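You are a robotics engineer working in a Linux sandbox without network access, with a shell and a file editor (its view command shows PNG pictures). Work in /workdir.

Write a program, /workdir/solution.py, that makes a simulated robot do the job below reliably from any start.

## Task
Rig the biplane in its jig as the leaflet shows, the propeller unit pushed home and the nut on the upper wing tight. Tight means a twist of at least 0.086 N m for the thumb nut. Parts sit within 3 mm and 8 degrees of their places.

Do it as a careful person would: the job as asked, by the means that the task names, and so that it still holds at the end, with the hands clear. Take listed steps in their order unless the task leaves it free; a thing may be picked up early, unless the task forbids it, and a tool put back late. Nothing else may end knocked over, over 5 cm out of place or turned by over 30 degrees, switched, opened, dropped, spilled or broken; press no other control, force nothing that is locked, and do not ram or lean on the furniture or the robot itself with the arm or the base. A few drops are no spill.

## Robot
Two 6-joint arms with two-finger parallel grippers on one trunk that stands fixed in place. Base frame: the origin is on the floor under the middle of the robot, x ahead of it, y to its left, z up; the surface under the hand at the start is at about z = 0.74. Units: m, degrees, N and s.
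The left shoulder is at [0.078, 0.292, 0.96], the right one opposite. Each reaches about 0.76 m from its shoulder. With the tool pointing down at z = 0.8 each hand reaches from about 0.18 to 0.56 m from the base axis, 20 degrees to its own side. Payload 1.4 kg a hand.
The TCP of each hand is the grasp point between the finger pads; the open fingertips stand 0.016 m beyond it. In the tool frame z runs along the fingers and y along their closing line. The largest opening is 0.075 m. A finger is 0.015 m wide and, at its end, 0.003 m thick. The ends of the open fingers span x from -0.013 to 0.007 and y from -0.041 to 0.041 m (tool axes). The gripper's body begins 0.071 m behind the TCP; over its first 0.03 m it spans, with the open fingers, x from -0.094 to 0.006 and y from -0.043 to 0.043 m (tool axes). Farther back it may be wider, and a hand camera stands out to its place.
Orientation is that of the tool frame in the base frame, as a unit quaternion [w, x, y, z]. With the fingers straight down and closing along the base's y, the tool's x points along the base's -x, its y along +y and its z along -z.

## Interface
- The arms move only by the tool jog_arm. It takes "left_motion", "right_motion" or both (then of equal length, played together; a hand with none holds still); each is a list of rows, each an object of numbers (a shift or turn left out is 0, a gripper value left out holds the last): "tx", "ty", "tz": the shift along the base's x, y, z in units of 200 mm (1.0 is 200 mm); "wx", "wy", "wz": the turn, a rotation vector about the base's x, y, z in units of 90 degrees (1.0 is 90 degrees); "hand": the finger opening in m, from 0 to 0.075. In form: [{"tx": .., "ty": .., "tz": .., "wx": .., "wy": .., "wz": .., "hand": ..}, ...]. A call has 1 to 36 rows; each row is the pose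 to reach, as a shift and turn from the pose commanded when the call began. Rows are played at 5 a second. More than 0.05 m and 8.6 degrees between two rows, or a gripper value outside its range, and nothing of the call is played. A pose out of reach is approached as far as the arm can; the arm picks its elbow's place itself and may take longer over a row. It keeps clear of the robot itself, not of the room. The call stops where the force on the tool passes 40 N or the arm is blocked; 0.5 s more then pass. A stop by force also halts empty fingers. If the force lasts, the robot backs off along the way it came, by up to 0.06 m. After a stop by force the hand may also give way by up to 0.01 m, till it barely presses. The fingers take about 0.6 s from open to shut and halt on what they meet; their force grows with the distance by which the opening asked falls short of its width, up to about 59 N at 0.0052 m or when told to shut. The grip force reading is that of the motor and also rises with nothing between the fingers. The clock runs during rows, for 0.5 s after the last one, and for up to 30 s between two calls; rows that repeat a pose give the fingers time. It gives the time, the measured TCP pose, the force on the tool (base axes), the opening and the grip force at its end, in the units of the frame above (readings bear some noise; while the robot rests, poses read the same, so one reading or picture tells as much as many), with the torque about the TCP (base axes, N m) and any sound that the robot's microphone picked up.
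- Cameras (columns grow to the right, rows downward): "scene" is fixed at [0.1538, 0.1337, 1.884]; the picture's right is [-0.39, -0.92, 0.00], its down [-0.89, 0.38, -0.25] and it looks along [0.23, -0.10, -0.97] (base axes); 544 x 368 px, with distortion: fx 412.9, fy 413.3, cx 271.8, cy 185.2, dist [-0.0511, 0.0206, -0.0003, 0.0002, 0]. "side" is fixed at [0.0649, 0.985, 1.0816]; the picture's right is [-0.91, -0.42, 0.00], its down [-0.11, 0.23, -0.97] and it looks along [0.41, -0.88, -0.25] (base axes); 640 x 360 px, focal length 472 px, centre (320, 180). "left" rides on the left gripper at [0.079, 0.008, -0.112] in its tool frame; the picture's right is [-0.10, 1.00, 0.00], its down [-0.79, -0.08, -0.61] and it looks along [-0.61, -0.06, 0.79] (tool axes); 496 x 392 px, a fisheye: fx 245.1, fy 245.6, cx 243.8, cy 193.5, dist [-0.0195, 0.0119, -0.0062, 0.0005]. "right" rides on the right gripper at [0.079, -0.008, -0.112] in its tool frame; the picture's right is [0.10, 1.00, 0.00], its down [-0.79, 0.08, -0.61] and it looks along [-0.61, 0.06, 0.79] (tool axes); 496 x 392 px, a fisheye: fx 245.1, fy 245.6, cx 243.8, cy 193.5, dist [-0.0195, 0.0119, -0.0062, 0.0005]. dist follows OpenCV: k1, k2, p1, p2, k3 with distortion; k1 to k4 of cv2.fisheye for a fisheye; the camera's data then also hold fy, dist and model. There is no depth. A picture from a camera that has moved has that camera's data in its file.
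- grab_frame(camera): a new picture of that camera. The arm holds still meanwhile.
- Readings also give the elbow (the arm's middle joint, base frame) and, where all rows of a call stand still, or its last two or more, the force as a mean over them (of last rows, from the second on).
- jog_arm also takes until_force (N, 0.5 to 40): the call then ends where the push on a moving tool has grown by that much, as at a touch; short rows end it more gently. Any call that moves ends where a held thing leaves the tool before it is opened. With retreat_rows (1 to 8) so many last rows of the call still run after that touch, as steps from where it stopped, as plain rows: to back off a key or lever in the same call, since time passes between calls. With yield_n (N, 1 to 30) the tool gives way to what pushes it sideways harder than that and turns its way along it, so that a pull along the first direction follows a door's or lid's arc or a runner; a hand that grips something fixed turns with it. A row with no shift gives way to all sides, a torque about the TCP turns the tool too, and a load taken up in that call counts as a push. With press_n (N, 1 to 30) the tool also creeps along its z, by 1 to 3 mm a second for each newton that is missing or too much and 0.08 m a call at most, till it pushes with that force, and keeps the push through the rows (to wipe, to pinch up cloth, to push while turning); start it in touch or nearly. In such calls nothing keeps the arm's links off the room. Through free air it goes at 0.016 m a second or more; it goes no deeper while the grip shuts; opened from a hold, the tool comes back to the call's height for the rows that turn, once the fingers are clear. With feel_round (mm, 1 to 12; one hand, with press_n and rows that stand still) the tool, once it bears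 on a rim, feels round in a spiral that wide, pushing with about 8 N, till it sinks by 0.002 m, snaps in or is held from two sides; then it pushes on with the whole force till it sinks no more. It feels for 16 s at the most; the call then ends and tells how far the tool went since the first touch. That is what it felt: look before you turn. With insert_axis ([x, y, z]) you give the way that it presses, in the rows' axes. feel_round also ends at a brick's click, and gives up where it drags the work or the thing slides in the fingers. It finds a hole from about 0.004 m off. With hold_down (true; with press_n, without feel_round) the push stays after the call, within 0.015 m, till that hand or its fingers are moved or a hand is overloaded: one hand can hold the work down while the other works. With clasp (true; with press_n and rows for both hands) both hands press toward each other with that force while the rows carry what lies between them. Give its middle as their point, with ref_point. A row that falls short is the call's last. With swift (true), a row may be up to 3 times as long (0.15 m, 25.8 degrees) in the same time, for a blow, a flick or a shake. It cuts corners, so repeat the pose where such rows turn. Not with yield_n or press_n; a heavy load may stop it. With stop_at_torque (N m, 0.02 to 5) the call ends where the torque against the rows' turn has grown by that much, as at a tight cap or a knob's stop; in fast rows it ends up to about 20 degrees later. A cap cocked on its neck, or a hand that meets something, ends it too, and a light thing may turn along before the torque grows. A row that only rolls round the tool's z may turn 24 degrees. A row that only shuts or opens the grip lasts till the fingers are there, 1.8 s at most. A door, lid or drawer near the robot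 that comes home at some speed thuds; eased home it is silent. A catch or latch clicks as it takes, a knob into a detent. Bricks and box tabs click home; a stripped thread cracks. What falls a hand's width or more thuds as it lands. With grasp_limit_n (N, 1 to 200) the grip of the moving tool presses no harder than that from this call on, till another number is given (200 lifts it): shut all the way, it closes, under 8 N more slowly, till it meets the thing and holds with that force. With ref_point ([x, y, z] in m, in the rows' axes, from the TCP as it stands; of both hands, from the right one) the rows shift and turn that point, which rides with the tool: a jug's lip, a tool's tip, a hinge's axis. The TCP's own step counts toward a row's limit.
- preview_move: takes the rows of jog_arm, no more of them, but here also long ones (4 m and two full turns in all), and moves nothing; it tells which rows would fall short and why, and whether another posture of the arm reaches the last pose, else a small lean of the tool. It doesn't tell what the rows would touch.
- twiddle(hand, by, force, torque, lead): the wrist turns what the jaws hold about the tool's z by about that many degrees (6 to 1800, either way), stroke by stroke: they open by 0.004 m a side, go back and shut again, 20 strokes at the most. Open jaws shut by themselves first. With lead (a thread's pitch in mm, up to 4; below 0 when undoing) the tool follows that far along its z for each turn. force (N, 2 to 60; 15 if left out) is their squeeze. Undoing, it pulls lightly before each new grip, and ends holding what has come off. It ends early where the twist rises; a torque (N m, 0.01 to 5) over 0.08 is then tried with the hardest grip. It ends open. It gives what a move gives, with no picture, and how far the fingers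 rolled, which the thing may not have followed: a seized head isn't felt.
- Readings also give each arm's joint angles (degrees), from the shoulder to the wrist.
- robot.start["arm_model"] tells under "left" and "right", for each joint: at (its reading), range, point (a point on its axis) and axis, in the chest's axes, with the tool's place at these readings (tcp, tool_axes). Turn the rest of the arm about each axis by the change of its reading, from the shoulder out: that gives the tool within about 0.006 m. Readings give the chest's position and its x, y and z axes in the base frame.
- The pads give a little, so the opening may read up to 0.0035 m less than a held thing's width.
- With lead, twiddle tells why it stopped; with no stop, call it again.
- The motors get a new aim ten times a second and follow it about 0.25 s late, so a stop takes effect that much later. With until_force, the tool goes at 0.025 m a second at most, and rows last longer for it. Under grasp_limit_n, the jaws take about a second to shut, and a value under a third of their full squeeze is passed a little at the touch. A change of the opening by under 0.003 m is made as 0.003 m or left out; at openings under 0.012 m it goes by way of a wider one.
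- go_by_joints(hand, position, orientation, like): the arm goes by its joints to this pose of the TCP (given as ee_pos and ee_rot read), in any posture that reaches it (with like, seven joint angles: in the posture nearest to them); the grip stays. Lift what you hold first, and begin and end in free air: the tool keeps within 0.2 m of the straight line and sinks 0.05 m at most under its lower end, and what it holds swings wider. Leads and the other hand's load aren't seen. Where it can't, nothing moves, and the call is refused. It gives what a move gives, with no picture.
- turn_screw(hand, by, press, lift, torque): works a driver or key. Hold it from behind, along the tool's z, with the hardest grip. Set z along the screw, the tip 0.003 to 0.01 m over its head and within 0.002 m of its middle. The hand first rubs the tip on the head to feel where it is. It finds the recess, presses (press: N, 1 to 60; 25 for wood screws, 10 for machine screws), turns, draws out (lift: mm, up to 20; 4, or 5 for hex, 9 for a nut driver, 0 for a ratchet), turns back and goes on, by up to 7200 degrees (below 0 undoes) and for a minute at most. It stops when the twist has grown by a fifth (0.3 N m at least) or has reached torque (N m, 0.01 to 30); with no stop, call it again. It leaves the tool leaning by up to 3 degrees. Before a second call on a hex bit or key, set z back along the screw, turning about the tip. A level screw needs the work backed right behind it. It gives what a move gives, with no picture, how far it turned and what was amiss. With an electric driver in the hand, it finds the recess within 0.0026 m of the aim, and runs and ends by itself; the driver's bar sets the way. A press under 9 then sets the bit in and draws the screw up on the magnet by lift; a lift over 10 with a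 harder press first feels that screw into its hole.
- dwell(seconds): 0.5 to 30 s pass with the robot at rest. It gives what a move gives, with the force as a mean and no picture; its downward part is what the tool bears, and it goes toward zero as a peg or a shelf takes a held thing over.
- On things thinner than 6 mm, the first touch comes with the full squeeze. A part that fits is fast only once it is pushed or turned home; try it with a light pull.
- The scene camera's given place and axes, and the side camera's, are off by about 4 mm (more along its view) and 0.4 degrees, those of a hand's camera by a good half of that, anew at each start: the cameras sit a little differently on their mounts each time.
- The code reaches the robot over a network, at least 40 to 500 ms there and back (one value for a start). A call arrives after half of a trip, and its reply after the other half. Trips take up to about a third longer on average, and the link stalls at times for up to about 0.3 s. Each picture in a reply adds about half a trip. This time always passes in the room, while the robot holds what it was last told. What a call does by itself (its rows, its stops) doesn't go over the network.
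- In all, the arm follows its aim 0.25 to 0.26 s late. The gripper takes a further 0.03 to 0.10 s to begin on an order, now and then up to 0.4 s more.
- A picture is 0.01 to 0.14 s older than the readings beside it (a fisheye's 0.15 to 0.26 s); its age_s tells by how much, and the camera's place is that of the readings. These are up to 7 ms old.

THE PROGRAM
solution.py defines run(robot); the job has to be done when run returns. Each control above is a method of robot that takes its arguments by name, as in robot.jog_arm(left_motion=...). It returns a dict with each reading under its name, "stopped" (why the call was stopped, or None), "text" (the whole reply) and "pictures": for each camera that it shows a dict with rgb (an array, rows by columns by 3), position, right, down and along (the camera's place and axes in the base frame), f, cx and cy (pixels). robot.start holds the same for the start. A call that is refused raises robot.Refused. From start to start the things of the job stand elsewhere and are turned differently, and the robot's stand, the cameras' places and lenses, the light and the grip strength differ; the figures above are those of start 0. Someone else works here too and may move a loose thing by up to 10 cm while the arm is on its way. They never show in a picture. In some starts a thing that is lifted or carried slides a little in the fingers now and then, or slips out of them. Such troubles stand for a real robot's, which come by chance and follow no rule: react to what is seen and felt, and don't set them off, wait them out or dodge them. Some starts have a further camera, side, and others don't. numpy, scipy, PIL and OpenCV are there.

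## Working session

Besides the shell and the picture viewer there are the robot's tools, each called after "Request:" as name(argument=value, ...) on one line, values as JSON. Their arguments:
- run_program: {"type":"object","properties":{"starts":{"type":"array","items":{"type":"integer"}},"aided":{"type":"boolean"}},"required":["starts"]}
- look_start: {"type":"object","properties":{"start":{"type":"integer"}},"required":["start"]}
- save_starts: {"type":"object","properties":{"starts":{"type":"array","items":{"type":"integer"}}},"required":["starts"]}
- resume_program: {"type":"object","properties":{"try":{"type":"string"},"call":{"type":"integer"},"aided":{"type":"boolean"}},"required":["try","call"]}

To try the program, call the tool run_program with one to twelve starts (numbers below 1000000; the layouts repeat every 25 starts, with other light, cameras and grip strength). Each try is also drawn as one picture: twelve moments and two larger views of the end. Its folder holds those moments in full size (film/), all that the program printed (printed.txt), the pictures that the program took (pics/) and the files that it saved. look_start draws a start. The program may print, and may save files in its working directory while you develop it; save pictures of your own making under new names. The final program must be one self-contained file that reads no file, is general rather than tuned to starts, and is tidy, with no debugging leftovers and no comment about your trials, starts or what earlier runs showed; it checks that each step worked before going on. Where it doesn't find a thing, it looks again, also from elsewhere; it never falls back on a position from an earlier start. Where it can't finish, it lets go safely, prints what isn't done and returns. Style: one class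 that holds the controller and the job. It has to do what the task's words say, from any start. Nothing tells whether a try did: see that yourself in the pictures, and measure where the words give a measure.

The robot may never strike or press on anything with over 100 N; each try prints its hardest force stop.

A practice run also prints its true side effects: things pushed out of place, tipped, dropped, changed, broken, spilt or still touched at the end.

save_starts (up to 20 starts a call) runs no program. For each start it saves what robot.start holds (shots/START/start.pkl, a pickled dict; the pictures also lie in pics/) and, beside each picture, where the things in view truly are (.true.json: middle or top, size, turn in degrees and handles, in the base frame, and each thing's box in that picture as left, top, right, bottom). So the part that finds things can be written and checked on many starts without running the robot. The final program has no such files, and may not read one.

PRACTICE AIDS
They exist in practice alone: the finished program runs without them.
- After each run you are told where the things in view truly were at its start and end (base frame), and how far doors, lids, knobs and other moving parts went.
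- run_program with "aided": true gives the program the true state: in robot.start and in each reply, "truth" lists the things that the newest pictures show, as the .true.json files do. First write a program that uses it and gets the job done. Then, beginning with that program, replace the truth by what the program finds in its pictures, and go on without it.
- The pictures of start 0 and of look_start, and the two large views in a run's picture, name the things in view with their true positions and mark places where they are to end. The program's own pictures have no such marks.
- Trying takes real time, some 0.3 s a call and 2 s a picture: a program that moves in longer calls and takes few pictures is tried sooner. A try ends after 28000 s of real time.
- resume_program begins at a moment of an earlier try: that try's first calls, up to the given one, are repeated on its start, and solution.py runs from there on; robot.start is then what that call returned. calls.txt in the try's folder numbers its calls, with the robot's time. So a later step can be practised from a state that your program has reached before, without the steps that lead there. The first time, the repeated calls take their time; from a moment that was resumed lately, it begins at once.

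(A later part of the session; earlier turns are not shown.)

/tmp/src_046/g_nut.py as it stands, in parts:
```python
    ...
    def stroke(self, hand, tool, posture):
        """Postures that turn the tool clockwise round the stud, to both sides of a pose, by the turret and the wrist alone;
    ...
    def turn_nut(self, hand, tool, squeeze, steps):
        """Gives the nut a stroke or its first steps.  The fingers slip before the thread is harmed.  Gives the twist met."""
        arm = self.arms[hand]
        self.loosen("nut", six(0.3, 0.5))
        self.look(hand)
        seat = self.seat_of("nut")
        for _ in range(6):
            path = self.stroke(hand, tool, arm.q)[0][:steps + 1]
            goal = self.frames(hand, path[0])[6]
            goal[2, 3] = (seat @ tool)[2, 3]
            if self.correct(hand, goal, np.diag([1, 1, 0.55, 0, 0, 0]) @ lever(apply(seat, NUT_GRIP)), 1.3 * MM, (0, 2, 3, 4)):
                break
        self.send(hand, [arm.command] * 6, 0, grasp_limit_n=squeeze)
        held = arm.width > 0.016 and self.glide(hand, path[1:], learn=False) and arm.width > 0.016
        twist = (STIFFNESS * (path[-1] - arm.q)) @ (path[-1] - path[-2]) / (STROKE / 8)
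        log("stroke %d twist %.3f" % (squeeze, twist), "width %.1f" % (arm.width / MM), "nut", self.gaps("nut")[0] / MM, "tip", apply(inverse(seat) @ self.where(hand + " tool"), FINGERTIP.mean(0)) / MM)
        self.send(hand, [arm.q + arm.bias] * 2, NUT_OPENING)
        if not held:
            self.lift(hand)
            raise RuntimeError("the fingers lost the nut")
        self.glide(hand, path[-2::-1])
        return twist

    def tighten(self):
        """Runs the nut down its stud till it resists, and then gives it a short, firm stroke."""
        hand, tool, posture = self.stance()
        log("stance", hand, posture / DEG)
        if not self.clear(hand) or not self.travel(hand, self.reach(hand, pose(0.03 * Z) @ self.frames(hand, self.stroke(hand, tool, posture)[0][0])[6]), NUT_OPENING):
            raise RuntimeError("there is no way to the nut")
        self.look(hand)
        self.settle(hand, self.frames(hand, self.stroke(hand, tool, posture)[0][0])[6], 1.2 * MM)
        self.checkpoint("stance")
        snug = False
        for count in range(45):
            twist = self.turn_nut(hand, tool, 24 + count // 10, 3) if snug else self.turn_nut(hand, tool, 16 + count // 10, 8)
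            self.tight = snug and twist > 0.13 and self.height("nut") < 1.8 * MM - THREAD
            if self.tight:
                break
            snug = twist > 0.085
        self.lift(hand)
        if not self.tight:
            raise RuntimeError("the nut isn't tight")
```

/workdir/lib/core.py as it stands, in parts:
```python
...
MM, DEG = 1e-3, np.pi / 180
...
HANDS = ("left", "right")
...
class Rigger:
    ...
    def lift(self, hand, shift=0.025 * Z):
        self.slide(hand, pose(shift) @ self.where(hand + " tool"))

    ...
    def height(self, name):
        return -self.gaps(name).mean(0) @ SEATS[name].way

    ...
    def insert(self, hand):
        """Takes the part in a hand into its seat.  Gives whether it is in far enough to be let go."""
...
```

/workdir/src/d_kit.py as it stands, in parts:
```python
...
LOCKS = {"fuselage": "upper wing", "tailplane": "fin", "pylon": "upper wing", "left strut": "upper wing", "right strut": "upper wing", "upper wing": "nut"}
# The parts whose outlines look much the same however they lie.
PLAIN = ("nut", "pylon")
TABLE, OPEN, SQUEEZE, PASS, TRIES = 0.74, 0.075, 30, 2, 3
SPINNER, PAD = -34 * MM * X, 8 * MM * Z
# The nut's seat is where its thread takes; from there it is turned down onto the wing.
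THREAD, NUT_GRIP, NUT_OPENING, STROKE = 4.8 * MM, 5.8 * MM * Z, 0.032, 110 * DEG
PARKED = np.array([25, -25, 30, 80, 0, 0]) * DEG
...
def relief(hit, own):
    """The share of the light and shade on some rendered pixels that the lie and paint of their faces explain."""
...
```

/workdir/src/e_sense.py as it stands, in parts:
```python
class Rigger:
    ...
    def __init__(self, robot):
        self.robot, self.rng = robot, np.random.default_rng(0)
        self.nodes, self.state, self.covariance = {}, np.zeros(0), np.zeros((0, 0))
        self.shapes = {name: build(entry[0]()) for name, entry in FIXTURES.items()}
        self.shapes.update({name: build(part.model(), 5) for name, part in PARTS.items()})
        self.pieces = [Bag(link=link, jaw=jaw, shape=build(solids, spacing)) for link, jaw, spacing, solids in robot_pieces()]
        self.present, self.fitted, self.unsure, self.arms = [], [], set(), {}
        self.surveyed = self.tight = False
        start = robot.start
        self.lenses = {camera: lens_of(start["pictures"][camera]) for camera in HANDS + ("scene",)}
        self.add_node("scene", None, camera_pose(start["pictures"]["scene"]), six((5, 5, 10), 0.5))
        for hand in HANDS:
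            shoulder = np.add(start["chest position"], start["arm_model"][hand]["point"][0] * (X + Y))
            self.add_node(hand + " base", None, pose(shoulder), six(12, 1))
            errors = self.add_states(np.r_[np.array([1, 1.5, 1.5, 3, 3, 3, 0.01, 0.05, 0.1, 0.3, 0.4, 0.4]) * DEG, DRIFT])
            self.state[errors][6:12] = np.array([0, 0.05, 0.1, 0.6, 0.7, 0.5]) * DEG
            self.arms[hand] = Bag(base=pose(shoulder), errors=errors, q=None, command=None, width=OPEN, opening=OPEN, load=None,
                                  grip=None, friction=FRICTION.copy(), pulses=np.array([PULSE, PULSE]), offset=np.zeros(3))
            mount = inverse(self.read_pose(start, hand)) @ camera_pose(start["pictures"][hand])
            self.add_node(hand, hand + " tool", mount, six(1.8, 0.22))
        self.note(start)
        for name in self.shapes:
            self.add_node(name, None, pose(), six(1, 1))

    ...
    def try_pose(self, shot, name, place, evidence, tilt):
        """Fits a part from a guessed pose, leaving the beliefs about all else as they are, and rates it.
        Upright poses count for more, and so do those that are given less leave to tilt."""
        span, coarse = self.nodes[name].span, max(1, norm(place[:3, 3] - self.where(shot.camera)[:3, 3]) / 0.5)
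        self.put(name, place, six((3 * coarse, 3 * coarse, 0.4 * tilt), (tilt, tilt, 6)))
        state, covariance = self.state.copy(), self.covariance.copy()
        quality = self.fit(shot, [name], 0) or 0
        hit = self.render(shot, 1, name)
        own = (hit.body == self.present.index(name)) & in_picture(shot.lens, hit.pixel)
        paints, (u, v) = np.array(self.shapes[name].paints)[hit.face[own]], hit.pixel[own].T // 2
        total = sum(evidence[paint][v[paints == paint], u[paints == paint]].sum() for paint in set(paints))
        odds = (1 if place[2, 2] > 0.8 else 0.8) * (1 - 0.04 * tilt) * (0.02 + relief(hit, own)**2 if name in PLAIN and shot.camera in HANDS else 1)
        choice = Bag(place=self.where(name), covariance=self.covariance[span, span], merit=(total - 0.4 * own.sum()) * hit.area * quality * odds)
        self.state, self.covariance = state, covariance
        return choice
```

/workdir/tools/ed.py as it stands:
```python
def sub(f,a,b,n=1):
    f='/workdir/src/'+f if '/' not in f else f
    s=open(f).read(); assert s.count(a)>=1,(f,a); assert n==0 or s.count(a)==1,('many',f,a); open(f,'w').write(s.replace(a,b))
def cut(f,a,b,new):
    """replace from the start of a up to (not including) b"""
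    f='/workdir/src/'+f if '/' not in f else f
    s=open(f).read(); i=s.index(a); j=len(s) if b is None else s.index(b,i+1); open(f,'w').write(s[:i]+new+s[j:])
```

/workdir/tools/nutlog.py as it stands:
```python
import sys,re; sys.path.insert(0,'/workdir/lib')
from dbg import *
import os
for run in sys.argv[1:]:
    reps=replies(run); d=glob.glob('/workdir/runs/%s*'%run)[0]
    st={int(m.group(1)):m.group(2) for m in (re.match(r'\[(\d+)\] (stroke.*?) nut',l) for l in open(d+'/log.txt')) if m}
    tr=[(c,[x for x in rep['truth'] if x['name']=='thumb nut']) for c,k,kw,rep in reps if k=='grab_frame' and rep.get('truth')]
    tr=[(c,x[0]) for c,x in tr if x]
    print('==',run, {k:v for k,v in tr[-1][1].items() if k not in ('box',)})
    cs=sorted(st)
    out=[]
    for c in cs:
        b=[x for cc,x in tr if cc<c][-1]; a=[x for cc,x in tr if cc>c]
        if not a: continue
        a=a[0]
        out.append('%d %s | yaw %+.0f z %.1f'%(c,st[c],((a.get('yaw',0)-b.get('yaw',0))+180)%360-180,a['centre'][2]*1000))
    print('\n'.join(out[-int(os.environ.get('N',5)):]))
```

```bash
cd /workdir; python3 - <<'E'
import sys; sys.path.insert(0,'tools')
from ed import *
sub('d_kit.py','''# The parts whose outlines look much the same however they lie.
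PLAIN = ("nut", "pylon")
''','')
sub('e_sense.py','''(0.02 + relief(hit, own)**2 if name in PLAIN and shot.camera in HANDS else 1)''','''(0.02 + relief(hit, own)**2 if name == "nut" and shot.camera in HANDS else 1)''')
sub('e_sense.py','''Upright poses count for more, and so do those that are given less leave to tilt."""''','''Upright poses count for more, and so do those that are given less leave to tilt.  The nut's outline tells too little."""''')
sub('d_kit.py','''THREAD, NUT_GRIP, NUT_OPENING, STROKE = 4.8 * MM, 5.8 * MM * Z, 0.032, 110 * DEG''','''THREAD, THREAD_TURN, NUT_GRIP, NUT_OPENING, STROKE = 4.8 * MM, 6 * 360 * DEG, 5.8 * MM * Z, 0.032, 110 * DEG''')
sub('e_sense.py' if 'self.surveyed = self.tight = False' in open('src/e_sense.py').read() else 'd_kit.py','''        self.surveyed = self.tight = False
''','''        self.surveyed, self.tight, self.turned, self.twists = False, False, 0, []
''')
cut('g_nut.py','''        snug = False
''','''        self.lift(hand)
        if not self.tight''','''        rise = felt = 0
        for count in range(45):
            firm = self.turned > THREAD_TURN or rise > 0.07
            steps = 3 - count % 2 if firm else 8
            self.twists.append(self.turn_nut(hand, tool, 25 if firm else 17, steps))
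            self.turned += steps / 8 * STROKE
            rise = self.twists[-1] - np.median(self.twists[:12])
            felt = firm * (felt + max(rise - 0.04, 0))
            self.tight = felt > 0.4 and self.height("nut") < 1.8 * MM - THREAD
            if self.tight:
                break
''')
sub('g_nut.py','''"""Runs the nut down its stud till it resists, and then gives it a short, firm stroke."""''','''"""Runs the nut down its stud, and then gives it short, firm strokes till some have met much more twist than the first ones."""''')
E
grep -n "STIFFNESS =" src/*.py
for s in 402 424 422; do echo "=== $s"; awk '/MARK fitted tailplane/{p=1} p{print} /TROUBLE the fin/{if(p)exit}' runs/046_start$s/log.txt | grep -vE "look |nudge|swing lead|miss|settle" | cut -c1-170 | head -42; done
```

```text
src/a_geometry.py:127:STIFFNESS = np.array([80, 80, 80, 10, 10, 10.0])
=== 402
[313] MARK fitted tailplane clock 712.6 cpu 131 20:22:47
[319] inspect fin True [  71.77 -401.03    4.86   -0.2     2.7    -0.2 ] doubt 0.5
[319] plan fin right seat 0.5 lean 28 30 at [ 3.48  0.   38.73] 0.5s
[329] take fin True width 2.5 force 30.0 off plan [ 1.09 -0.81  1.54 -0.76 -0.26  0.81]
[336] guard 280 0.018 [0.88 0.89 0.9 ] [1.67 1.94 2.13]
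[343] guarding at [-44.74   2.24  28.  ] way [ 0.8  -0.14 -0.58] [ 0.55 -0.5  -0.3   0.07 -0.06  0.35]
[343] MARK ready fin clock 797.1 cpu 140 20:24:25
[354]     swung gaps [-0.3   0.21 10.89 -0.3   0.19 10.84] rot [-0.07  0.27 -0.09] doubt 0.52
[358] refit fuselage 0.27 -> 0.61 [ 0.46 -0.25  2.98 -0.02  1.96  0.17]
[358] reseat fuselage 0.61 0.60 [ 0.2  -0.56  3.9   0.51  0.23  0.61]
[358]     shaken gaps [0.77 0.63 9.45 0.76 0.73 9.89] rot [-0.37 -2.1   0.46] doubt 0.68
[358] MARK entered fin clock 816.3 cpu 143 20:25:00
[361] reseat fuselage 0.62 0.62 [ 0.73 -0.91  3.72  1.02  0.3   0.62]
[362] reseat fuselage 0.55 0.55 [ 0.71 -1.05  4.39  1.05  0.34  0.72]
[362]     shaken gaps [1.02 0.66 9.39 1.01 0.74 9.89] rot [-0.56 -2.42  0.36] doubt 0.51
[365] reseat fuselage 0.65 0.65 [ 0.85 -1.09  4.43  1.18  0.37  0.76]
[366] reseat fuselage 0.56 0.56 [ 0.99 -1.06  4.8   1.35  0.43  0.85]
[366]     shaken gaps [1.18 0.42 9.37 1.17 0.59 9.93] rot [-0.61 -2.69  0.79] doubt 0.50
[369] reseat fuselage 0.61 0.61 [ 1.09 -1.09  4.85  1.45  0.43  0.9 ]
[370] reseat fuselage 0.56 0.56 [ 1.24 -1.06  5.29  1.61  0.48  1.04]
[370]     shaken gaps [1.56 0.35 9.19 1.54 0.6  9.82] rot [-0.71 -2.98  1.18] doubt 0.49
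[372] refit fuselage 0.29 -> 0.54 [-1.04  0.69 -2.3  -0.96 -0.52 -0.72]
[372] reseat fuselage 0.54 0.78 [-0.34  0.43 -0.35 -0.35  0.49 -0.21]
[373]     lowered gaps [ 0.36 -0.06  7.93  0.36  0.05  7.94] rot [ 0.14 -0.06  0.55] doubt 0.50
[375] TROUBLE the fin didn't go in
=== 424
[344] MARK fitted tailplane clock 721.7 cpu 136 20:24:14
[350] inspect fin True [  71.73 -400.82    4.95   -0.06    2.86   -0.02] doubt 0.5
[350] plan fin right seat 2.8 lean 58 61 at [-1.45  0.   41.8 ] 3.4s
[362] take fin True width 2.2 force 30.8 off plan [-0.04  0.76  0.98 -0.02 -0.01 -0.39]
[368] guard 1 0.007 [2.02] [10.09]
[374] guarding at [36.32  1.41 28.  ] way [ 0.11 -0.97 -0.23] [-0.54  0.41 -0.39 -0.1   0.29  0.07]
[374] MARK ready fin clock 799.6 cpu 146 20:25:24
[407]     swung gaps [ 0.15 -0.41  9.12  0.15 -0.46  9.1 ] rot [-1.61  0.1  -0.22] doubt 0.50
[407] MARK entered fin clock 827.1 cpu 151 20:26:13
[409] refit fuselage 0.31 -> 0.70 [-0.36 -0.04  2.97 -0.22  1.93  0.29]
[409] reseat fuselage 0.70 0.70 [-0.57 -0.56  3.74 -0.29  0.67  0.87]
[410] reseat fuselage 0.60 0.59 [-0.26 -0.69  3.5   0.06  0.34  0.14]
[410]     lowered gaps [ 0.57  1.07  9.5   0.56  0.95 10.12] rot [-0.45 -2.92 -0.56] doubt 0.63
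[413] refit fuselage 0.21 -> 0.61 [ 1.   -3.36  1.89 -6.4   0.15  1.22]
[413] reseat fuselage 0.61 0.61 [ 0.8  -5.24  5.53  1.09 -1.49  1.64]
[414] reseat fuselage 0.60 0.60 [ 0.61 -5.74  5.8   0.87 -1.2   1.69]
[414]     shaken gaps [2.69 1.56 8.63 2.64 1.06 9.52] rot [ 5.66 -4.37 -2.18] doubt 0.58
[416] refit tailplane 0.23 -> 0.61 [ 0.52 -0.43  3.56 -5.04  2.55  2.26]
[416] reseat tailplane 0.61 0.61 [-0.02 -1.34  3.96 -0.05 -0.74  2.72]
[416] reseat fuselage 0.22 0.22 [ 0.61 -5.74  5.8   0.87 -1.2   1.69]
[417] refit fuselage 0.26 -> 0.71 [-0.73  0.48 -1.58 -4.88 -2.57 -1.41]
[417] reseat fuselage 0.71 0.71 [-0.13 -5.15  3.07 -0.13 -2.07  2.55]
[417]     lowered gaps [0.38 0.52 8.89 0.38 0.41 9.02] rot [11.66 -0.64 -0.47] doubt 1.21
[419] refit tailplane 0.12 -> 0.60 [ 1.12 -0.24 -2.62  5.48  3.02  2.89]
[419] reseat tailplane 0.60 0.60 [ 1.24 -1.8   2.12  1.04  0.54 -0.09]
[419] refit fin 0.56 -> 0.79 [ 0.27  0.   -0.25 -0.07 -0.54 -0.28]
[419] reseat fuselage 0.62 0.62 [-0.21 -5.15  3.05 -0.2  -2.2   2.57]
[420] reseat fuselage 0.70 0.70 [-0.28 -5.07  3.01 -0.28 -2.2   2.57]
[420]     lowered gaps [ 1.4   0.06  8.97  1.39 -0.09  9.17] rot [11.74 -1.01 -0.62] doubt 1.21
[422] TROUBLE the fin didn't go in
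=== 422
[255] MARK fitted tailplane clock 673.6 cpu 115 20:21:41
[263] inspect fin True [  71.87 -400.74    5.11   -0.28    1.93    0.54] doubt 0.5
[263] plan fin right seat 0.7 lean 38 40 at [ 4.38  0.   34.18] 0.3s
[279] take fin True width 2.4 force 32.5 off plan [ 0.31  0.29 -0.67 -0.08 -0.46 -0.12]
[286] guard 175 0.018 [0.71 0.72 0.72] [1.49 1.53 1.54]
[287] travel left False [-60.54  38.06  15.04  -5.8   49.28  13.08] 2.4s
[293] guarding at [-47.58   0.41  28.  ] way [ 0.83  0.04 -0.55] [ 0.25  0.06  0.1  -0.02 -0.06  0.1 ]
[293] MARK ready fin clock 788.2 cpu 127 20:23:48
[295] refit upper wing 0.27 -> 0.44 [ 0.04  0.06  0.08 -0.44  0.52  0.44]
[314] refit upper wing 0.33 -> 0.48 [-0.15  1.34  0.58 -6.41 -2.52 -2.27]
[328]     swung gaps [-0.31  0.02 10.13 -0.32  0.33  9.97] rot [-1.35  0.78  1.46] doubt 0.45
[328] MARK entered fin clock 831.6 cpu 134 20:24:58
[330] refit fuselage 0.35 -> 0.68 [ 0.88 -0.75  2.62  0.46  1.65  0.65]
[330] reseat fuselage 0.68 0.68 [ 0.48 -0.84  3.42  0.72  0.38  0.91]
[331] reseat fuselage 0.61 0.62 [-0.01 -1.16  4.13  0.35  0.1   0.22]
[331]     lowered gaps [ 0.32  1.07 10.71  0.3   1.07 11.4 ] rot [ 0.04 -3.31 -0.  ] doubt 0.74
[334] reseat fuselage 0.69 0.69 [ 0.51 -1.15  4.11  0.82  0.47  0.73]
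[335] reseat fuselage 0.61 0.62 [ 0.28 -1.35  4.12  0.63  0.09  0.15]
[335]     shaken gaps [ 1.32  1.44 10.73  1.29  1.49 11.48] rot [ 0.31 -3.6   0.26] doubt 0.74
[338] reseat fuselage 0.66 0.66 [ 0.79 -1.15  4.12  1.11  0.52  0.6 ]
[339] reseat fuselage 0.61 0.61 [ 0.83 -1.35  4.55  1.16  0.55  0.81]
[339]     shaken gaps [ 1.56  0.9   9.58  1.54  0.97 10.33] rot [-0.87 -3.62  0.33] doubt 0.47
[342] reseat fuselage 0.64 0.64 [ 1.   -1.34  4.59  1.34  0.57  0.83]
[343] reseat fuselage 0.61 0.61 [ 1.08 -1.39  4.71  1.42  0.6   0.9 ]
[343]     shaken gaps [ 1.59  0.81  9.53  1.56  0.92 10.33] rot [-1.3  -3.85  0.49] doubt 0.46
[345] refit fuselage 0.31 -> 0.44 [-0.37  0.22 -1.28 -0.5   0.09 -0.21]
[345] reseat fuselage 0.44 0.76 [ 0.08 -0.45  0.38  0.11  0.67  0.1 ]
[346]     lowered gaps [-0.04  0.85 10.19 -0.04  0.89 10.26] rot [-0.09 -0.33  0.19] doubt 0.50
[348] TROUBLE the fin didn't go in
```

```bash
cd /workdir; grep -n -A14 "^def fuselage\|^def tailplane\|^def fin" src/b_models.py | cut -c1-200; for d in runs/046_* runs/045_* runs/043_*; do echo "== ${d:5}" $(grep -E "guard [0-9]|MARK ready fin" $d/log.txt | grep -B1 "ready fin" | grep guard | cut -c1-60 | tr '\n' ' '); awk '/MARK ready fin/{p=1} /MARK inserted fin|TROUBLE/{if(p)print; p=0} p{print}' $d/log.txt | grep -E "swung|shaken|lowered|TROUBLE" | cut -c1-100 | sed 's/  */ /g' | head -${N:-3}; done 2>/dev/null | head -130
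```

```text
116:def tailplane():
117-    top = 3
118-    return [prism(mirrored([(-19, 16.3), (-12.2, 46), (-2.2, 54), (11.8, 54), (19, 46)]), 0, top, "red"),
119-            mark(oblong(0, 0, 6.4, 1.6), top, "hole")] + [mark(oblong(k * 13, 0, 1.6, 1.6), top, "hole") for k in BOTH]
120-
121-
122:def fuselage():
123-    nose, kink, waist, boom, end, wide, slim, top, belly, deck, under = -57.9, -42.5, 38, 72.3, 135, 13, 7.7, 28, -4.9, 24.4, 10.2
124-    notch, lip, tail, axle, low, track = 26.2, 27.8, 116, -44, -23, 32
125-    sides = [[(nose, 0), (waist, 0), (waist, top), (kink, top), (nose, 25.9)],
126-             [(nose, 0), (nose, -3.2), (kink, belly), (-lip, belly), (-notch, -3), (-notch, 0)],
127-             [(notch, 0), (notch, -3), (lip, belly), (waist, belly), (waist, 0)]]
128-    solids = [prism(outline, -wide, wide, "blue", None, 1) for outline in sides]
129-    solids += [hull([(x, k * w, z) for x, w, *levels in ((waist, wide, belly, top), (boom, slim, under, deck)) for k in BOTH for z in levels], "blue"),
130-               box(boom, end, -slim, slim, under, deck, "blue"),
131-               rod(-13, 0, 1.9, top, 62.8, "steel"),
132-               hull([(x, y, z) for r, z in ((2.1, top), (2.1, 54.3), (0.7, 56.8)) for x, y in ring(5, 0, r, 8)], "birch"),
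133-               mark(ring(29, 0, 7.5, 14), top, "grey"), mark(oblong(tail, 0, 6.4, 1.7), deck, "hole"),
134-               mark(oblong(0, 13, 7.2, 6.5), nose, "hole", 0),
135-               prism([(116.5, under), (123.5, under), (132.7, -1.2), (128.5, -1.2)], -1.5, 1.5, "walnut", None, 1)]
136-    for k in BOTH:
--
151:def fin():
152-    foot, root, half = 12, 15, 1.5
153-    return [prism([(-13.5, root), (-5.1, 40.6), (4, 50.7), (16.1, 49.9), (21.3, 36), (18.5, root)], -half, half, "cream", None, 1),
154-            box(-6.6, 6.6, -half, half, 0, foot, "cream"), box(-9, 9, -half, half, foot, root, "cream")] + [
155-        mark(oblong(10.9, 32.4, 3.2, 15.5), k * half, "red", 1) for k in BOTH]
156-
157-
158-def propeller():
159-    front, half, bevel, hub, thick, pitch = -20, 10.8, 1.1, -26.5, 0.9, 0.4
160-    cowling = [(front / 2 + i * (-front / 2 - a), j * (half - b), k * (half - c))
161-               for a, b, c in bevel * (1 - np.eye(3)) for i, j, k in itertools.product(BOTH, repeat=3)]
162-    blades = [hull([(hub - i * pitch * w + j * thick, k * y, k * i * w) for y, w in ((3.8, 2.4), (20, 6.1), (39.7, 5.5), (48, 1.8))
163-                    for i in BOTH for j in BOTH], "orange") for k in BOTH]
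164-    spinner = hull([(x, y, z) for x, r in ((front, 4.1), (-28.5, 4.1), (-34, 1.1)) for y, z in ring(0, 0, r, 10)], "orange")
165-    return [hull(cowling, "steel"), prism(mirrored([(0, 6), (12.8, 6), (14, 4.7)]), -5.9, 5.9, "birch", "burnt"), spinner] + blades
--
179:def finger(k, *corners):
180-    """A piece of a finger from corners (x, inner y, outer y, z)."""
181-    return hull([(x, k * y, z) for x, inner, outer, z in corners for y in (inner, outer)], "robot")
182-
183-
184-# Where shut fingers can push: a place (mm), its normal and how far (degrees) that may be from the push.
185-FINGER_FACES = [((0.5, 0, 16), Z, 35)] + [((-2, k * 4.2, 8), (0, k * 0.985, 0.17), 7) for k in BOTH]
186-FINGERTIP = np.array([(x, y, 16) for x in (-6, 7) for y in (-3, 3)]) * MM
187-FINGER_BACKS = np.array([(x, k * (3 + 0.175 * back), 16 - back) for x in (-6, 7) for k in BOTH for back in range(17)]) * MM
188-FINGER_RIMS = [[(-6, 0.2, 14), (-13.6, 0.2, 5.4), (-17.8, 0.1, 0), (-46, 2.4, -27.2)],
189-               [(6.6, 24.5, -53.2), (6.4, 11.2, -21.1), (5.9, 7.3, -9.2), (6.7, 2.5, 13.9)]]
190-
191-
192-def robot_pieces():
193-    """Each piece of an arm: its link (6 is the tool), its jaw, the spacing of its skin, its solids."""
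== 046_start400 [351] guard 6 0.007 [1.16 1.2 1.28] [4.57 4.78 5.54]
[390] swung gaps [-0. -0.53 9.14 -0. -0.63 9.21] rot [-1.21 -0.31 -0.48] doubt 0.53
[393] lowered gaps [0.62 0.74 3.11 0.61 0.69 3.19] rot [ 0.25 -0.4 -0.26] doubt 0.53
[397] shaken gaps [ 1.02 0.01 -0.42 1.02 -0.11 -0.18] rot [ 0.08 -1.14 -0.59] doubt 0.53
== 046_start402 [336] guard 280 0.018 [0.88 0.89 0.9 ] [1.67 1.94 2.13] [389] guard 239 0.018 [0.62 0.63 0.64] [1.61 1.69 1.66]
[354] swung gaps [-0.3 0.21 10.89 -0.3 0.19 10.84] rot [-0.07 0.27 -0.09] doubt 0.52
[358] shaken gaps [0.77 0.63 9.45 0.76 0.73 9.89] rot [-0.37 -2.1 0.46] doubt 0.68
[362] shaken gaps [1.02 0.66 9.39 1.01 0.74 9.89] rot [-0.56 -2.42 0.36] doubt 0.51
== 046_start403 [295] guard 16 0.007 [1.18 1.18 1.33] [4.95 4.96 5.71]
[323] swung gaps [-0.51 -0.31 9.83 -0.51 -0.27 10.06] rot [-0.79 -1.1 0.18] doubt 0.66
[326] lowered gaps [0.21 0.45 4.08 0.21 0.37 4.12] rot [-0.05 -0.17 -0.39] doubt 0.52
[330] shaken gaps [ 0.33 -0.88 -1.26 0.32 -0.62 -0.85] rot [-1.21 -1.96 1.24] doubt 0.68
== 046_start404 [300] guard 238 0.018 [0.73 0.76 0.77] [1.54 1.79 1.56]
[341] swung gaps [-0.5 0.08 9.7 -0.51 -0.08 9.5 ] rot [-0.13 0.96 -0.76] doubt 0.38
[344] lowered gaps [ 0.34 -0.1 0.1 0.34 -0.12 0.1 ] rot [ 0.11 -0.02 -0.1 ] doubt 0.37
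== 046_start405 [275] guard 23 0.007 [1.19 1.21 1.26] [4.09 4.13 4.57]
[311] swung gaps [-0.55 -0.57 9.83 -0.55 -0.46 9.67] rot [-0.85 0.76 0.56] doubt 0.64
[314] lowered gaps [ 0.3 -0.89 0.3 0.3 -0.88 0.28] rot [0.06 0.07 0.04] doubt 0.61
== 046_start411 [256] guard 99 0.018 [0.77 0.82 0.83] [1.65 1.42 1.68]
[306] swung gaps [-0.09 -0.23 10.82 -0.09 -0.54 11.02] rot [-0.32 -0.94 -1.47] doubt 0.31
[310] shaken gaps [ 0.44 -0.36 5.27 0.44 -0.6 5.39] rot [-0.83 -0.55 -1.14] doubt 0.30
[313] lowered gaps [ 1. 0.37 -0.83 0.99 0.38 -0.67] rot [-0.58 -0.79 0.04] doubt 0.32
== 046_start413 [269] guard 19 0.012 [0.81 0.81 0.82] [1.25 1.3 1.54]
[300] swung gaps [-0.41 -0.47 8.35 -0.41 -0.4 8.35] rot [-1.7 0.03 0.35] doubt 0.61
[303] lowered gaps [-0.03 0.22 2.27 -0.03 0.19 2.25] rot [-0.19 0.09 -0.17] doubt 0.61
[307] shaken gaps [-0.22 -0.33 0.8 -0.22 -0.26 0.99] rot [-0.82 -0.92 0.36] doubt 1.03
== 046_start416 [286] guard 11 0.018 [0.86 0.88 0.89] [1.49 1.55 1.65]
[311] swung gaps [ 0.04 0.33 11.7 0.04 0.12 11.83] rot [-0.03 -0.61 -1. ] doubt 0.52
[315] shaken gaps [ 0.64 -0.53 6.27 0.64 -0.65 6.36] rot [-0.42 -0.46 -0.57] doubt 0.51
[318] lowered gaps [0.83 0.59 1.65 0.83 0.59 1.67] rot [-0.29 -0.09 -0.04] doubt 0.51
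== 046_start418 [266] guard 15 0.007 [1.41 1.42 1.53] [5.55 5.29 6.31]
[293] swung gaps [-0.78 -0.36 9.58 -0.78 -0.44 9.56] rot [-0.65 0.09 -0.38] doubt 0.67
[296] lowered gaps [-0.1 -0.02 3.96 -0.1 -0.06 4.05] rot [ 0.18 -0.43 -0.19] doubt 0.66
[300] shaken gaps [ 0.01 -0.02 0.21 -0.01 0.09 0.93] rot [-0.38 -3.43 0.54] doubt 0.70
== 046_start421 [305] guard 248 0.018 [0.78 0.79 0.8 ] [1.65 1.79 1.75] [416] guard 301 0.018 [0.64 0.65 0.65] [1.64 1.69 1.64] [574] guard 279 0.018 [0.58 0.6 0.6 ] [1.62 1.63 1.7 ] [744] guard 101 0.018 [0.72 0.73 0.74] [1.62 1.71 1.66] [1016] guard 92 0.018 [0.59 0.59 0.6 ] [1.7 1.7 1.73]
[341] swung gaps [ 0.55 -0.22 12.24 0.54 -0.27 12.64] rot [-0.96 -1.89 -0.27] doubt 0.66
[345] shaken gaps [ 1.01 0.2 12.3 1. 0.4 12.69] rot [-0.94 -1.85 0.95] doubt 0.65
[376] swung gaps [-0.99 -0.64 12.45 -1. -0.89 12.9 ] rot [-0.05 -2.16 -1.2 ] doubt 0.62
== 046_start422 [286] guard 175 0.018 [0.71 0.72 0.72] [1.49 1.53 1.54] [363] guard 157 0.018 [0.59 0.59 0.59] [1.49 1.52 1.54]
[328] swung gaps [-0.31 0.02 10.13 -0.32 0.33 9.97] rot [-1.35 0.78 1.46] doubt 0.45
[331] lowered gaps [ 0.32 1.07 10.71 0.3 1.07 11.4 ] rot [ 0.04 -3.31 -0. ] doubt 0.74
[335] shaken gaps [ 1.32 1.44 10.73 1.29 1.49 11.48] rot [ 0.31 -3.6 0.26] doubt 0.74
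== 046_start424 [368] guard 1 0.007 [2.02] [10.09] [559] guard 13 0.007 [1.14 1.16 1.36] [4.78 4.88 6.27]
[407] swung gaps [ 0.15 -0.41 9.12 0.15 -0.46 9.1 ] rot [-1.61 0.1 -0.22] doubt 0.50
[410] lowered gaps [ 0.57 1.07 9.5 0.56 0.95 10.12] rot [-0.45 -2.92 -0.56] doubt 0.63
[414] shaken gaps [2.69 1.56 8.63 2.64 1.06 9.52] rot [ 5.66 -4.37 -2.18] doubt 0.58
== 045_start302 [283] guard 341 0.018 [0.85 0.86 0.86] [1.94 1.73 1.75]
[317] swung gaps [-0.07 -0.17 7.78 -0.07 -0.35 7.68] rot [-0.51 0.52 -0.86] doubt 0.42
[320] lowered gaps [ 0.32 -0.01 -0.23 0.32 0.03 -0.19] rot [-0.38 -0.18 0.2 ] doubt 0.41
== 045_start303 [324] guard 14 0.007 [1.14 1.15 1.24] [4.64 4.61 5.42]
[359] swung gaps [ 0.17 -0.48 7.68 0.16 -0.56 7.3 ] rot [-1.43 1.8 -0.38] doubt 0.51
[362] lowered gaps [ 0.65 0.22 -0.59 0.65 0.15 -0.53] rot [-0.08 -0.24 -0.32] doubt 0.52
== 045_start305 [259] guard 18 0.007 [1.23 1.26 1.31] [4.92 4.89 5.29]
[293] swung gaps [-0.26 -0.31 9.81 -0.26 -0.38 9.84] rot [-0.12 -0.14 -0.31] doubt 0.57
[296] lowered gaps [0.08 0.89 0.09 0.08 0.89 0.13] rot [-0.28 -0.19 0.01] doubt 0.57
== 045_start307 [299] guard 156 0.018 [0.75 0.76 0.77] [1.63 1.49 1.56] [371] guard 143 0.018 [0.61 0.61 0.62] [1.57 1.61 1.66]
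[336] swung gaps [-0.37 0.08 9.79 -0.37 0.13 9.46] rot [-1.34 1.58 0.24] doubt 0.43
[339] lowered gaps [ 0.68 0.39 9.63 0.68 0.33 10.05] rot [-0.13 -2.05 -0.26] doubt 0.58
[343] shaken gaps [ 0.93 0.53 9.71 0.92 0.52 10.25] rot [-0.34 -2.6 -0.05] doubt 0.58
== 045_start311 [239] guard 210 0.018 [0.71 0.71 0.71] [1.28 1.32 1.17]
[287] swung gaps [ 0.41 0.55 11.99 0.41 0.77 12.05] rot [-0.53 -0.29 1.03] doubt 0.42
[291] shaken gaps [ 3.97 1.74 13.89 3.96 2.14 13.96] rot [-0.45 -0.35 1.87] doubt 0.42
[307] swung gaps [1.84 0.88 8.88 1.84 0.94 8.93] rot [-0.17 -0.25 0.3 ] doubt 0.41
== 045_start314 [326] guard 128 0.018 [0.82 0.83 0.83] [1.6 1.49 1.57]
[367] swung gaps [-0.36 -0.45 10.24 -0.37 -0.24 10.03] rot [-1.43 0.98 1.04] doubt 0.42
[370] lowered gaps [0.53 0.63 0.45 0.53 0.59 0.47] rot [-0.14 -0.09 -0.2 ] doubt 0.42
== 045_start318 [253] guard 13 0.012 [1.28 1.38 1.42] [5.05 5.81 6.18]
[287] swung gaps [-0.55 -0.33 8.72 -0.55 -0.27 8.72] rot [-0.57 0.03 0.27] doubt 0.58
[290] lowered gaps [0.23 0.4 2.06 0.23 0.38 2.1 ] rot [-0.26 -0.19 -0.13] doubt 0.58
[294] shaken gaps [-0.14 -0.15 0.86 -0.15 0.02 1.19] rot [-0.75 -1.62 0.81] doubt 0.71
== 045_start321 [337] guard 151 0.018 [0.79 0.79 0.8 ] [1.64 1.76 1.69]
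[368] swung gaps [-0.57 -0.39 8.9 -0.57 -0.27 8.82] rot [-1.1 0.41 0.56] doubt 0.47
[371] lowered gaps [0.1 0.24 0.09 0.1 0.26 0.09] rot [-0.16 -0.02 0.09] doubt 0.47
== 045_start324
== 045_start325 [325] guard 8 0.007 [1.39 1.5 1.52] [6.22 7.1 7.32]
[356] swung gaps [-1.21 -0.01 10.2 -1.22 -0.09 10.33] rot [ 0.14 -0.6 -0.4 ] doubt 0.66
[360] shaken gaps [-1.07 0.35 9.49 -1.09 0.2 9.98] rot [-0.12 -2.38 -0.68] doubt 0.73
[363] lowered gaps [ 0.07 -0.41 9.44 0.07 -0.49 9.52] rot [ 0.22 -0.4 -0.39] doubt 0.54
== 045_start341 [285] guard 233 0.018 [0.69 0.69 0.7 ] [1.54 1.53 1.6 ]
[311] swung gaps [-0.14 -0.24 10.39 -0.14 -0.18 10.3 ] rot [-0.35 0.44 0.3 ] doubt 0.45
[315] shaken gaps [ 0.22 -0.78 4.84 0.21 -0.61 4.69] rot [-0.66 0.7 0.84] doubt 0.44
[318] lowered gaps [ 1.02 0.13 -0.67 1.02 0.2 -0.66] rot [ 0.12 -0.06 0.33] doubt 0.45
== 045_start345 [361] guard 360 0.018 [0.81 0.81 0.82] [1.74 1.6 1.81]
[398] swung gaps [ 1.7 0.63 11.85 1.69 0.69 11.7 ] rot [-0.27 0.7 0.3 ] doubt 0.43
[402] shaken gaps [ 1.87 0.79 12.35 1.87 0.81 12.49] rot [-0.63 -0.67 0.1 ] doubt 0.66
[434] swung gaps [ 1.13 0.85 12.81 1.12 0.49 13.2 ] rot [ 0.15 -1.87 -1.73] doubt 0.63
== 043_start200 [290] guard 10 [1.37 1.47 1.51] [7.43 8.37 8.79] [342] guard 16 [1.27 1.33 1.39] [7.32 7.79 8.36]
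[325] swung gaps [-0.78 -0.14 9.81 -0.78 -0.31 9.95] rot [-0.09 -0.71 -0.79] doubt 0.71
[327] TROUBLE the fin didn't go in
[369] swung gaps [-0. -0.37 9.29 -0. -0.42 9.12] rot [ 0.24 0.82 -0.28] doubt 0.46
== 043_start201 [271] guard 131 [0.72 0.73 0.73] [1.8 1.83 1.75]
[303] swung gaps [-0.06 0.78 13.48 -0.07 0.91 13.84] rot [-0.39 -1.74 0.61] doubt 0.65
[307] shaken gaps [ 0.69 -0.36 1.37 0.68 -0.11 1.24] rot [-1.03 0.61 1.17] doubt 0.50
[310] lowered gaps [ 0.65 -0.03 -0.05 0.65 0.04 0.06] rot [-0.2 -0.51 0.32] doubt 0.46
== 043_start208 [320] guard 121 [0.73 0.74 0.74] [2.05 2.17 2.12]
[346] swung gaps [-0.36 -0.59 9.92 -0.36 -0.42 9.89] rot [-0.47 0.12 0.81] doubt 0.52
[349] lowered gaps [ 0.17 -0.5 0.15 0.17 -0.51 0.26] rot [-0.07 -0.53 -0.04] doubt 0.52
== 043_start209 [345] guard 158 [0.76 0.76 0.77] [2.41 2.34 2.41]
[394] swung gaps [-0.44 -0.2 9.8 -0.44 -0.32 9.77] rot [-0.44 0.12 -0.6 ] doubt 0.38
[397] lowered gaps [-0.1 0.23 1.91 -0.1 0.18 1.96] rot [-0.17 -0.23 -0.23] doubt 0.38
[401] shaken gaps [ 0.87 0.08 -0.24 0.87 0.06 -0.11] rot [-0.46 -0.62 -0.08] doubt 0.39
== 043_start210 [315] guard 22 [0.79 0.8 0.82] [1.7 1.81 2.01]
[372] swung gaps [-0.93 -0.78 13.52 -0.93 -1.01 13.9 ] rot [-1.5 -1.79 -1.14] doubt 1.45
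[376] shaken gaps [-0.65 -0.76 10.57 -0.65 -0.71 10.71] rot [-2.18 -0.66 0.22] doubt 1.12
[402] swung gaps [-0.09 -0.66 3.62 -0.09 -0.75 3.58] rot [-0.35 0.21 -0.45] doubt 0.58
== 043_start212
== 043_start213
== 043_start215 [261] guard 20 [0.75 1.36 1.52] [2. 7.06 8.49] [308] guard 12 [1.34 1.58 1.75] [ 7.68 9.65 11.02]
[289] swung gaps [-1.07 0.5 13.48 -1.07 0.47 13.64] rot [-0.77 -0.79 -0.15] doubt 0.71
[293] shaken gaps [-1.52 -1.05 9.95 -1.52 -0.93 10.15] rot [-1.52 -0.96 0.58] doubt 0.69
[295] TROUBLE the fin didn't go in
== 043_start216
== 043_start217 [355] guard 140 [0.91 0.93 0.93] [2. 1.91 2.2 ]
[392] swung gaps [ 0.77 0.83 11.41 0.76 0.63 11.5 ] rot [ 0.64 -0.46 -0.96] doubt 0.47
[396] shaken gaps [-0.86 -0.53 2.84 -0.86 -0.59 2.84] rot [ 0.01 -0.02 -0.29] doubt 0.47
[399] lowered gaps [0.28 0.21 3.16 0.28 0.3 3.22] rot [-0.02 -0.29 0.43] doubt 0.47
== 043_start219 [268] guard 42 [0.71 0.71 0.72] [1.5 1.66 1.74]
[298] swung gaps [-0.41 -0.38 9.59 -0.42 -0.47 9.55] rot [ 0.16 0.21 -0.4 ] doubt 0.55
[301] lowered gaps [3.59 0.66 7.36 3.58 0.64 7.61] rot [-0.06 -1.2 -0.1 ] doubt 0.56
[305] shaken gaps [ 1.97 0.05 -0.32 1.97 0.21 -0.05] rot [-0.39 -1.28 0.77] doubt 0.94
== 043_start220 [369] guard 421 [0.88 0.89 0.9 ] [2.63 2.63 2.66]
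[401] swung gaps [-0.41 0.25 10.92 -0.41 0.16 10.66] rot [-0.73 1.21 -0.43] doubt 0.41
[405] shaken gaps [ 0.19 -0.4 3.54 0.18 -0.41 3.27] rot [-1.11 1.29 -0.07] doubt 0.41
[408] lowered gaps [0.4 0.33 2.67 0.4 0.3 2.72] rot [-0.08 -0.26 -0.14] doubt 0.41
```

```bash
cd /workdir; awk '/MARK ready fin/{p=1} /MARK fitted fin/{p=0} p{print}' runs/046_start421/log.txt | grep -E "swung|shaken|lowered|TROUBLE|MARK|plan|take|DISPL|ABORT|guarding|confirm" | cut -c1-130 | sed 's/  */ /g' | head -90
```

```text
[314] MARK ready fin clock 690.8 cpu 122 20:22:19
[341] swung gaps [ 0.55 -0.22 12.24 0.54 -0.27 12.64] rot [-0.96 -1.89 -0.27] doubt 0.66
[345] shaken gaps [ 1.01 0.2 12.3 1. 0.4 12.69] rot [-0.94 -1.85 0.95] doubt 0.65
[376] swung gaps [-0.99 -0.64 12.45 -1. -0.89 12.9 ] rot [-0.05 -2.16 -1.2 ] doubt 0.62
[380] shaken gaps [-0.46 -1.02 9.51 -0.46 -0.99 9.69] rot [-0.36 -0.85 0.14] doubt 0.61
[380] MARK entered fin clock 772.8 cpu 132 20:24:45
[384] shaken gaps [ 1.43 -0.84 10.16 1.43 -0.77 9.95] rot [-0.03 1.01 0.33] doubt 0.45
[387] lowered gaps [ 1.23 -1.05 9.71 1.21 -1.11 10.4 ] rot [-0.22 -3.29 -0.32] doubt 0.62
[391] shaken gaps [ 1.58 -0.81 9.28 1.55 -0.79 10.01] rot [-0.21 -3.5 0.1 ] doubt 0.43
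[395] shaken gaps [ 2.29 -0.52 8.93 2.26 -0.43 9.71] rot [-0.42 -3.74 0.4 ] doubt 0.43
[398] lowered gaps [-0.14 -1.07 9.54 -0.15 -0.99 9.92] rot [-0.8 -1.79 0.35] doubt 0.61
[400] TROUBLE the fin didn't go in
[400] MARK trouble clock 811.9 cpu 136 20:25:48
[411] confirm tailplane gaps [ 0.86 -0.62 -0.2 0.86 -0.24 -0.15] rot [ 0.38 -0.12 0.84] doubt 0.27
[411] confirm fuselage gaps [ 0.35 0.72 -0.09 0.33 -0.23 0.04] rot [ 0.1 -0.09 -0.62] doubt 0.41
[411] confirm lower wing gaps [0.21 0.29 0.24 0.35 0.29 0.1 ] rot [-0.07 0.06 -0.07] doubt 0.28
[420] refit tailplane 0.32 -> 0.65 [ 0.42 0.14 2.62 -2.29 -8.08 0.4 ]
[420] reseat tailplane 0.65 0.65 [ 1.53 -0.63 0.72 1.25 -0.72 4.47]
[423] reseat tailplane 0.60 0.60 [ 1.02 -1.21 0.88 0.74 -0.5 4.6 ]
[425] guarding at [-47.17 0.61 28. ] way [ 0.88 -0.1 -0.47] [-0.52 0.03 0.07 -0.46 0.58 0.02]
[425] MARK ready fin clock 902.3 cpu 148 20:27:58
[426] reseat tailplane 0.70 0.70 [ 0.81 -0.05 0.87 0.45 -2.09 4.68]
[427] reseat tailplane 0.63 0.63 [ 0.81 0.07 0.92 0.44 -2.08 4.73]
[432] reseat tailplane 0.73 0.73 [ 0.65 0.34 0.92 0.26 -2.02 4.7 ]
[433] reseat tailplane 0.63 0.63 [ 0.64 0.2 0.96 0.26 -2.06 4.72]
[435] reseat tailplane 0.72 0.72 [ 0.68 0.1 0.97 0.31 -2.07 4.74]
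[436] reseat tailplane 0.63 0.63 [ 0.69 0.18 0.99 0.32 -2.06 4.76]
[438] reseat tailplane 0.73 0.73 [ 0.62 0.16 0.98 0.25 -2.05 4.75]
[439] reseat tailplane 0.62 0.62 [ 0.63 0.2 1. 0.26 -2.06 4.76]
[448] reseat tailplane 0.64 0.64 [ 0.62 0.25 0.93 0.26 -1.95 4.66]
[449] reseat tailplane 0.34 0.39 [ 0.06 -0.21 0.49 0.06 -0.11 0.94]
[449] swung gaps [-0.21 0.18 16.01 -0.22 0.13 16.51] rot [ 0.1 -2.4 -0.27] doubt 0.75
[453] shaken gaps [-0.33 0.11 15.52 -0.34 0.09 16.03] rot [-0.23 -2.43 -0.1 ] doubt 0.45
[473] swung gaps [-1.05 0.08 15.39 -1.07 -0.28 15.96] rot [ 0.45 -2.76 -1.71] doubt 0.51
[477] shaken gaps [-0.17 -0.39 15.65 -0.19 -0.64 16.22] rot [ 0.34 -2.74 -1.2 ] doubt 0.43
[480] ABORT level 0 belied 0 0 gaps [-2.78 -2.09 20.2 -2.8 -2.14 20.79] rot [-0.07 -2.81 -0.27] doubt 0.42
[483] ABORT level 0 belied 0 0 gaps [-3.79 -2.34 18.96 -3.81 -2.36 19.5 ] rot [-0.16 -2.56 -0.11] doubt 0.42
[486] ABORT level 0 belied 0 0 gaps [-3.79 -2.18 19.11 -3.8 -2.19 19.62] rot [-0.16 -2.47 -0.07] doubt 0.42
[489] ABORT level 0 belied 0 0 gaps [-2.28 -1.29 21.98 -2.29 -1.3 22.61] rot [ 0.04 -3.01 -0.02] doubt 0.42
[491] TROUBLE the fin didn't go in
[491] MARK trouble clock 988.4 cpu 161 20:30:37
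[501] confirm tailplane gaps [ 0.97 0.29 0.24 0.88 -1.47 1.39] rot [ 0.67 -2.57 -3.87] doubt 0.31
[501] confirm fuselage gaps [ 1.21 -0.16 4.84 1.61 -0.12 0.34] rot [-0.12 2.99 0.02] doubt 0.71
[503] DISPLACED fuselage gaps [ 1.72 0.02 4.79 2.12 -0.16 0.44] rot [ 0.01 2.89 -0.12] doubt 0.34
[503] confirm lower wing gaps [0.33 0.34 0.13 0.5 0.34 0.02] rot [-0.06 -0.12 -0.09] doubt 0.24
[506] reseat tailplane 0.61 0.61 [ 0.81 0.27 0.12 0.69 -1.58 1.71]
[506] plan fuselage left seat 0.8 lean 23 24 at [-42.83 0. 17.92] 3.0s
[511] reseat tailplane 0.43 0.46 [ 0.26 -0.07 0.6 0.26 -0.05 1.2 ]
[513] reseat tailplane 0.44 0.43 [0.3 0.06 0.73 0.29 0.01 1.46]
[516] reseat tailplane 0.75 0.75 [ 0.34 0.05 0.95 0.33 -0. 1.65]
[520] reseat tailplane 0.39 0.49 [-0.02 0.01 -0.13 -0.02 -0.01 -0.07]
[520] take fuselage True width 25.7 force 28.0 off plan [ 0.93 0.22 -0.6 -0.64 1.54 -0.24]
[525] MARK ready fuselage clock 1090.4 cpu 175 20:32:51
[555] swung gaps [-0.4 0.72 2.91 -0.39 0.72 2.8 ] rot [0.14 0.07 0.01] doubt 0.42
[555] MARK entered fuselage clock 1124.7 cpu 187 20:34:37
[558] lowered gaps [ 0.42 -0.02 0.97 0.4 0.01 1.15] rot [-0.01 -0.12 0.02] doubt 0.42
[562] shaken gaps [ 0.49 -0.62 -0.1 0.47 -0.15 0.03] rot [-0.23 -0.09 0.29] doubt 0.42
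[562] MARK inserted fuselage clock 1137.9 cpu 190 20:35:06
[566] confirm fuselage gaps [ 0.33 -0.49 0.11 0.35 -0.21 -0.02] rot [-0. 0.09 0.19] doubt 0.40
[566] MARK fitted fuselage clock 1143.4 cpu 190 20:35:19
[574] refit tailplane 0.23 -> 0.62 [ 0.55 -0.84 1.61 -2.06 -4.09 -2.07]
[574] reseat tailplane 0.62 0.62 [ 0.75 -0.11 1.22 0.59 -2.23 3.15]
[579] reseat tailplane 0.64 0.64 [ 0.65 -0. 0.89 0.38 -2.06 3.99]
[582] reseat tailplane 0.66 0.66 [ 0.6 0.06 0.88 0.3 -2. 4.26]
[587] guarding at [-47.36 1.44 28. ] way [ 0.81 -0.15 -0.56] [-0.2 -0.84 0.5 0. -0.94 0.24]
[587] MARK ready fin clock 1200.5 cpu 196 20:36:47
[588] reseat tailplane 0.69 0.69 [ 0.56 0.13 0.86 0.22 -2.04 4.4 ]
[589] reseat tailplane 0.67 0.67 [ 0.56 0.13 0.85 0.23 -2.05 4.42]
[592] reseat tailplane 0.73 0.73 [ 0.55 0.12 0.84 0.2 -2.08 4.47]
[593] reseat tailplane 0.69 0.69 [ 0.57 0.13 0.83 0.22 -2.08 4.47]
[595] reseat tailplane 0.72 0.72 [ 0.54 0.14 0.82 0.19 -2.08 4.47]
[596] reseat tailplane 0.68 0.68 [ 0.55 0.15 0.82 0.19 -2.08 4.47]
[599] reseat tailplane 0.71 0.71 [ 0.4 0.14 0.74 0.06 -2.1 4.32]
[600] reseat tailplane 0.65 0.65 [ 0.46 0.16 0.6 0.11 -2.1 4.18]
[602] reseat tailplane 0.74 0.74 [ 0.38 0.07 0.56 0.04 -2.23 4.12]
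[603] reseat tailplane 0.70 0.70 [ 0.37 0.09 0.6 0.02 -2.2 4.18]
[605] reseat tailplane 0.73 0.73 [ 0.45 0.04 0.63 0.1 -2.26 4.23]
[606] reseat tailplane 0.67 0.67 [ 0.45 0.05 0.66 0.09 -2.25 4.26]
[608] reseat tailplane 0.71 0.71 [ 0.51 -0.02 0.69 0.15 -2.37 4.32]
[609] reseat tailplane 0.66 0.66 [ 0.49 -0.01 0.7 0.13 -2.34 4.31]
[617] reseat tailplane 0.65 0.65 [ 0.58 0.04 0.68 0.23 -2.27 4.25]
[618] reseat tailplane 0.63 0.62 [ 0.18 -0.29 0.21 0.14 -0.27 1.67]
[618] swung gaps [-0.15 0.89 15.71 -0.16 0.87 16.25] rot [ 0.22 -2.56 -0.08] doubt 0.64
[621] reseat tailplane 0.59 0.58 [ 0.15 0.21 0.08 0.15 -0.3 0.2 ]
[622] shaken gaps [ 0.39 1.63 14.99 0.38 1.53 15.54] rot [ 0.08 -2.6 -0.48] doubt 0.42
[625] ABORT level 0 belied 0 0 gaps [-0.12 1.19 23.03 -0.13 1.03 23.57] rot [ 0.13 -2.57 -0.76] doubt 0.40
[628] ABORT level 0 belied 0 0 gaps [-0.08 1.02 23.37 -0.09 0.83 23.93] rot [ 0.16 -2.65 -0.92] doubt 0.39
[631] ABORT level 0 belied 0 0 gaps [-0.53 0.68 22.88 -0.55 0.47 23.43] rot [ 0.12 -2.58 -1.03] doubt 0.39
[634] ABORT level 0 belied 0 0 gaps [-0.59 0.58 22.9 -0.6 0.35 23.45] rot [ 0.16 -2.59 -1.07] doubt 0.38
[637] ABORT level 0 belied 0 0 gaps [-3.23 -0.71 19.6 -3.24 -0.95 20.04] rot [-0.07 -2.12 -1.14] doubt 0.38
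```

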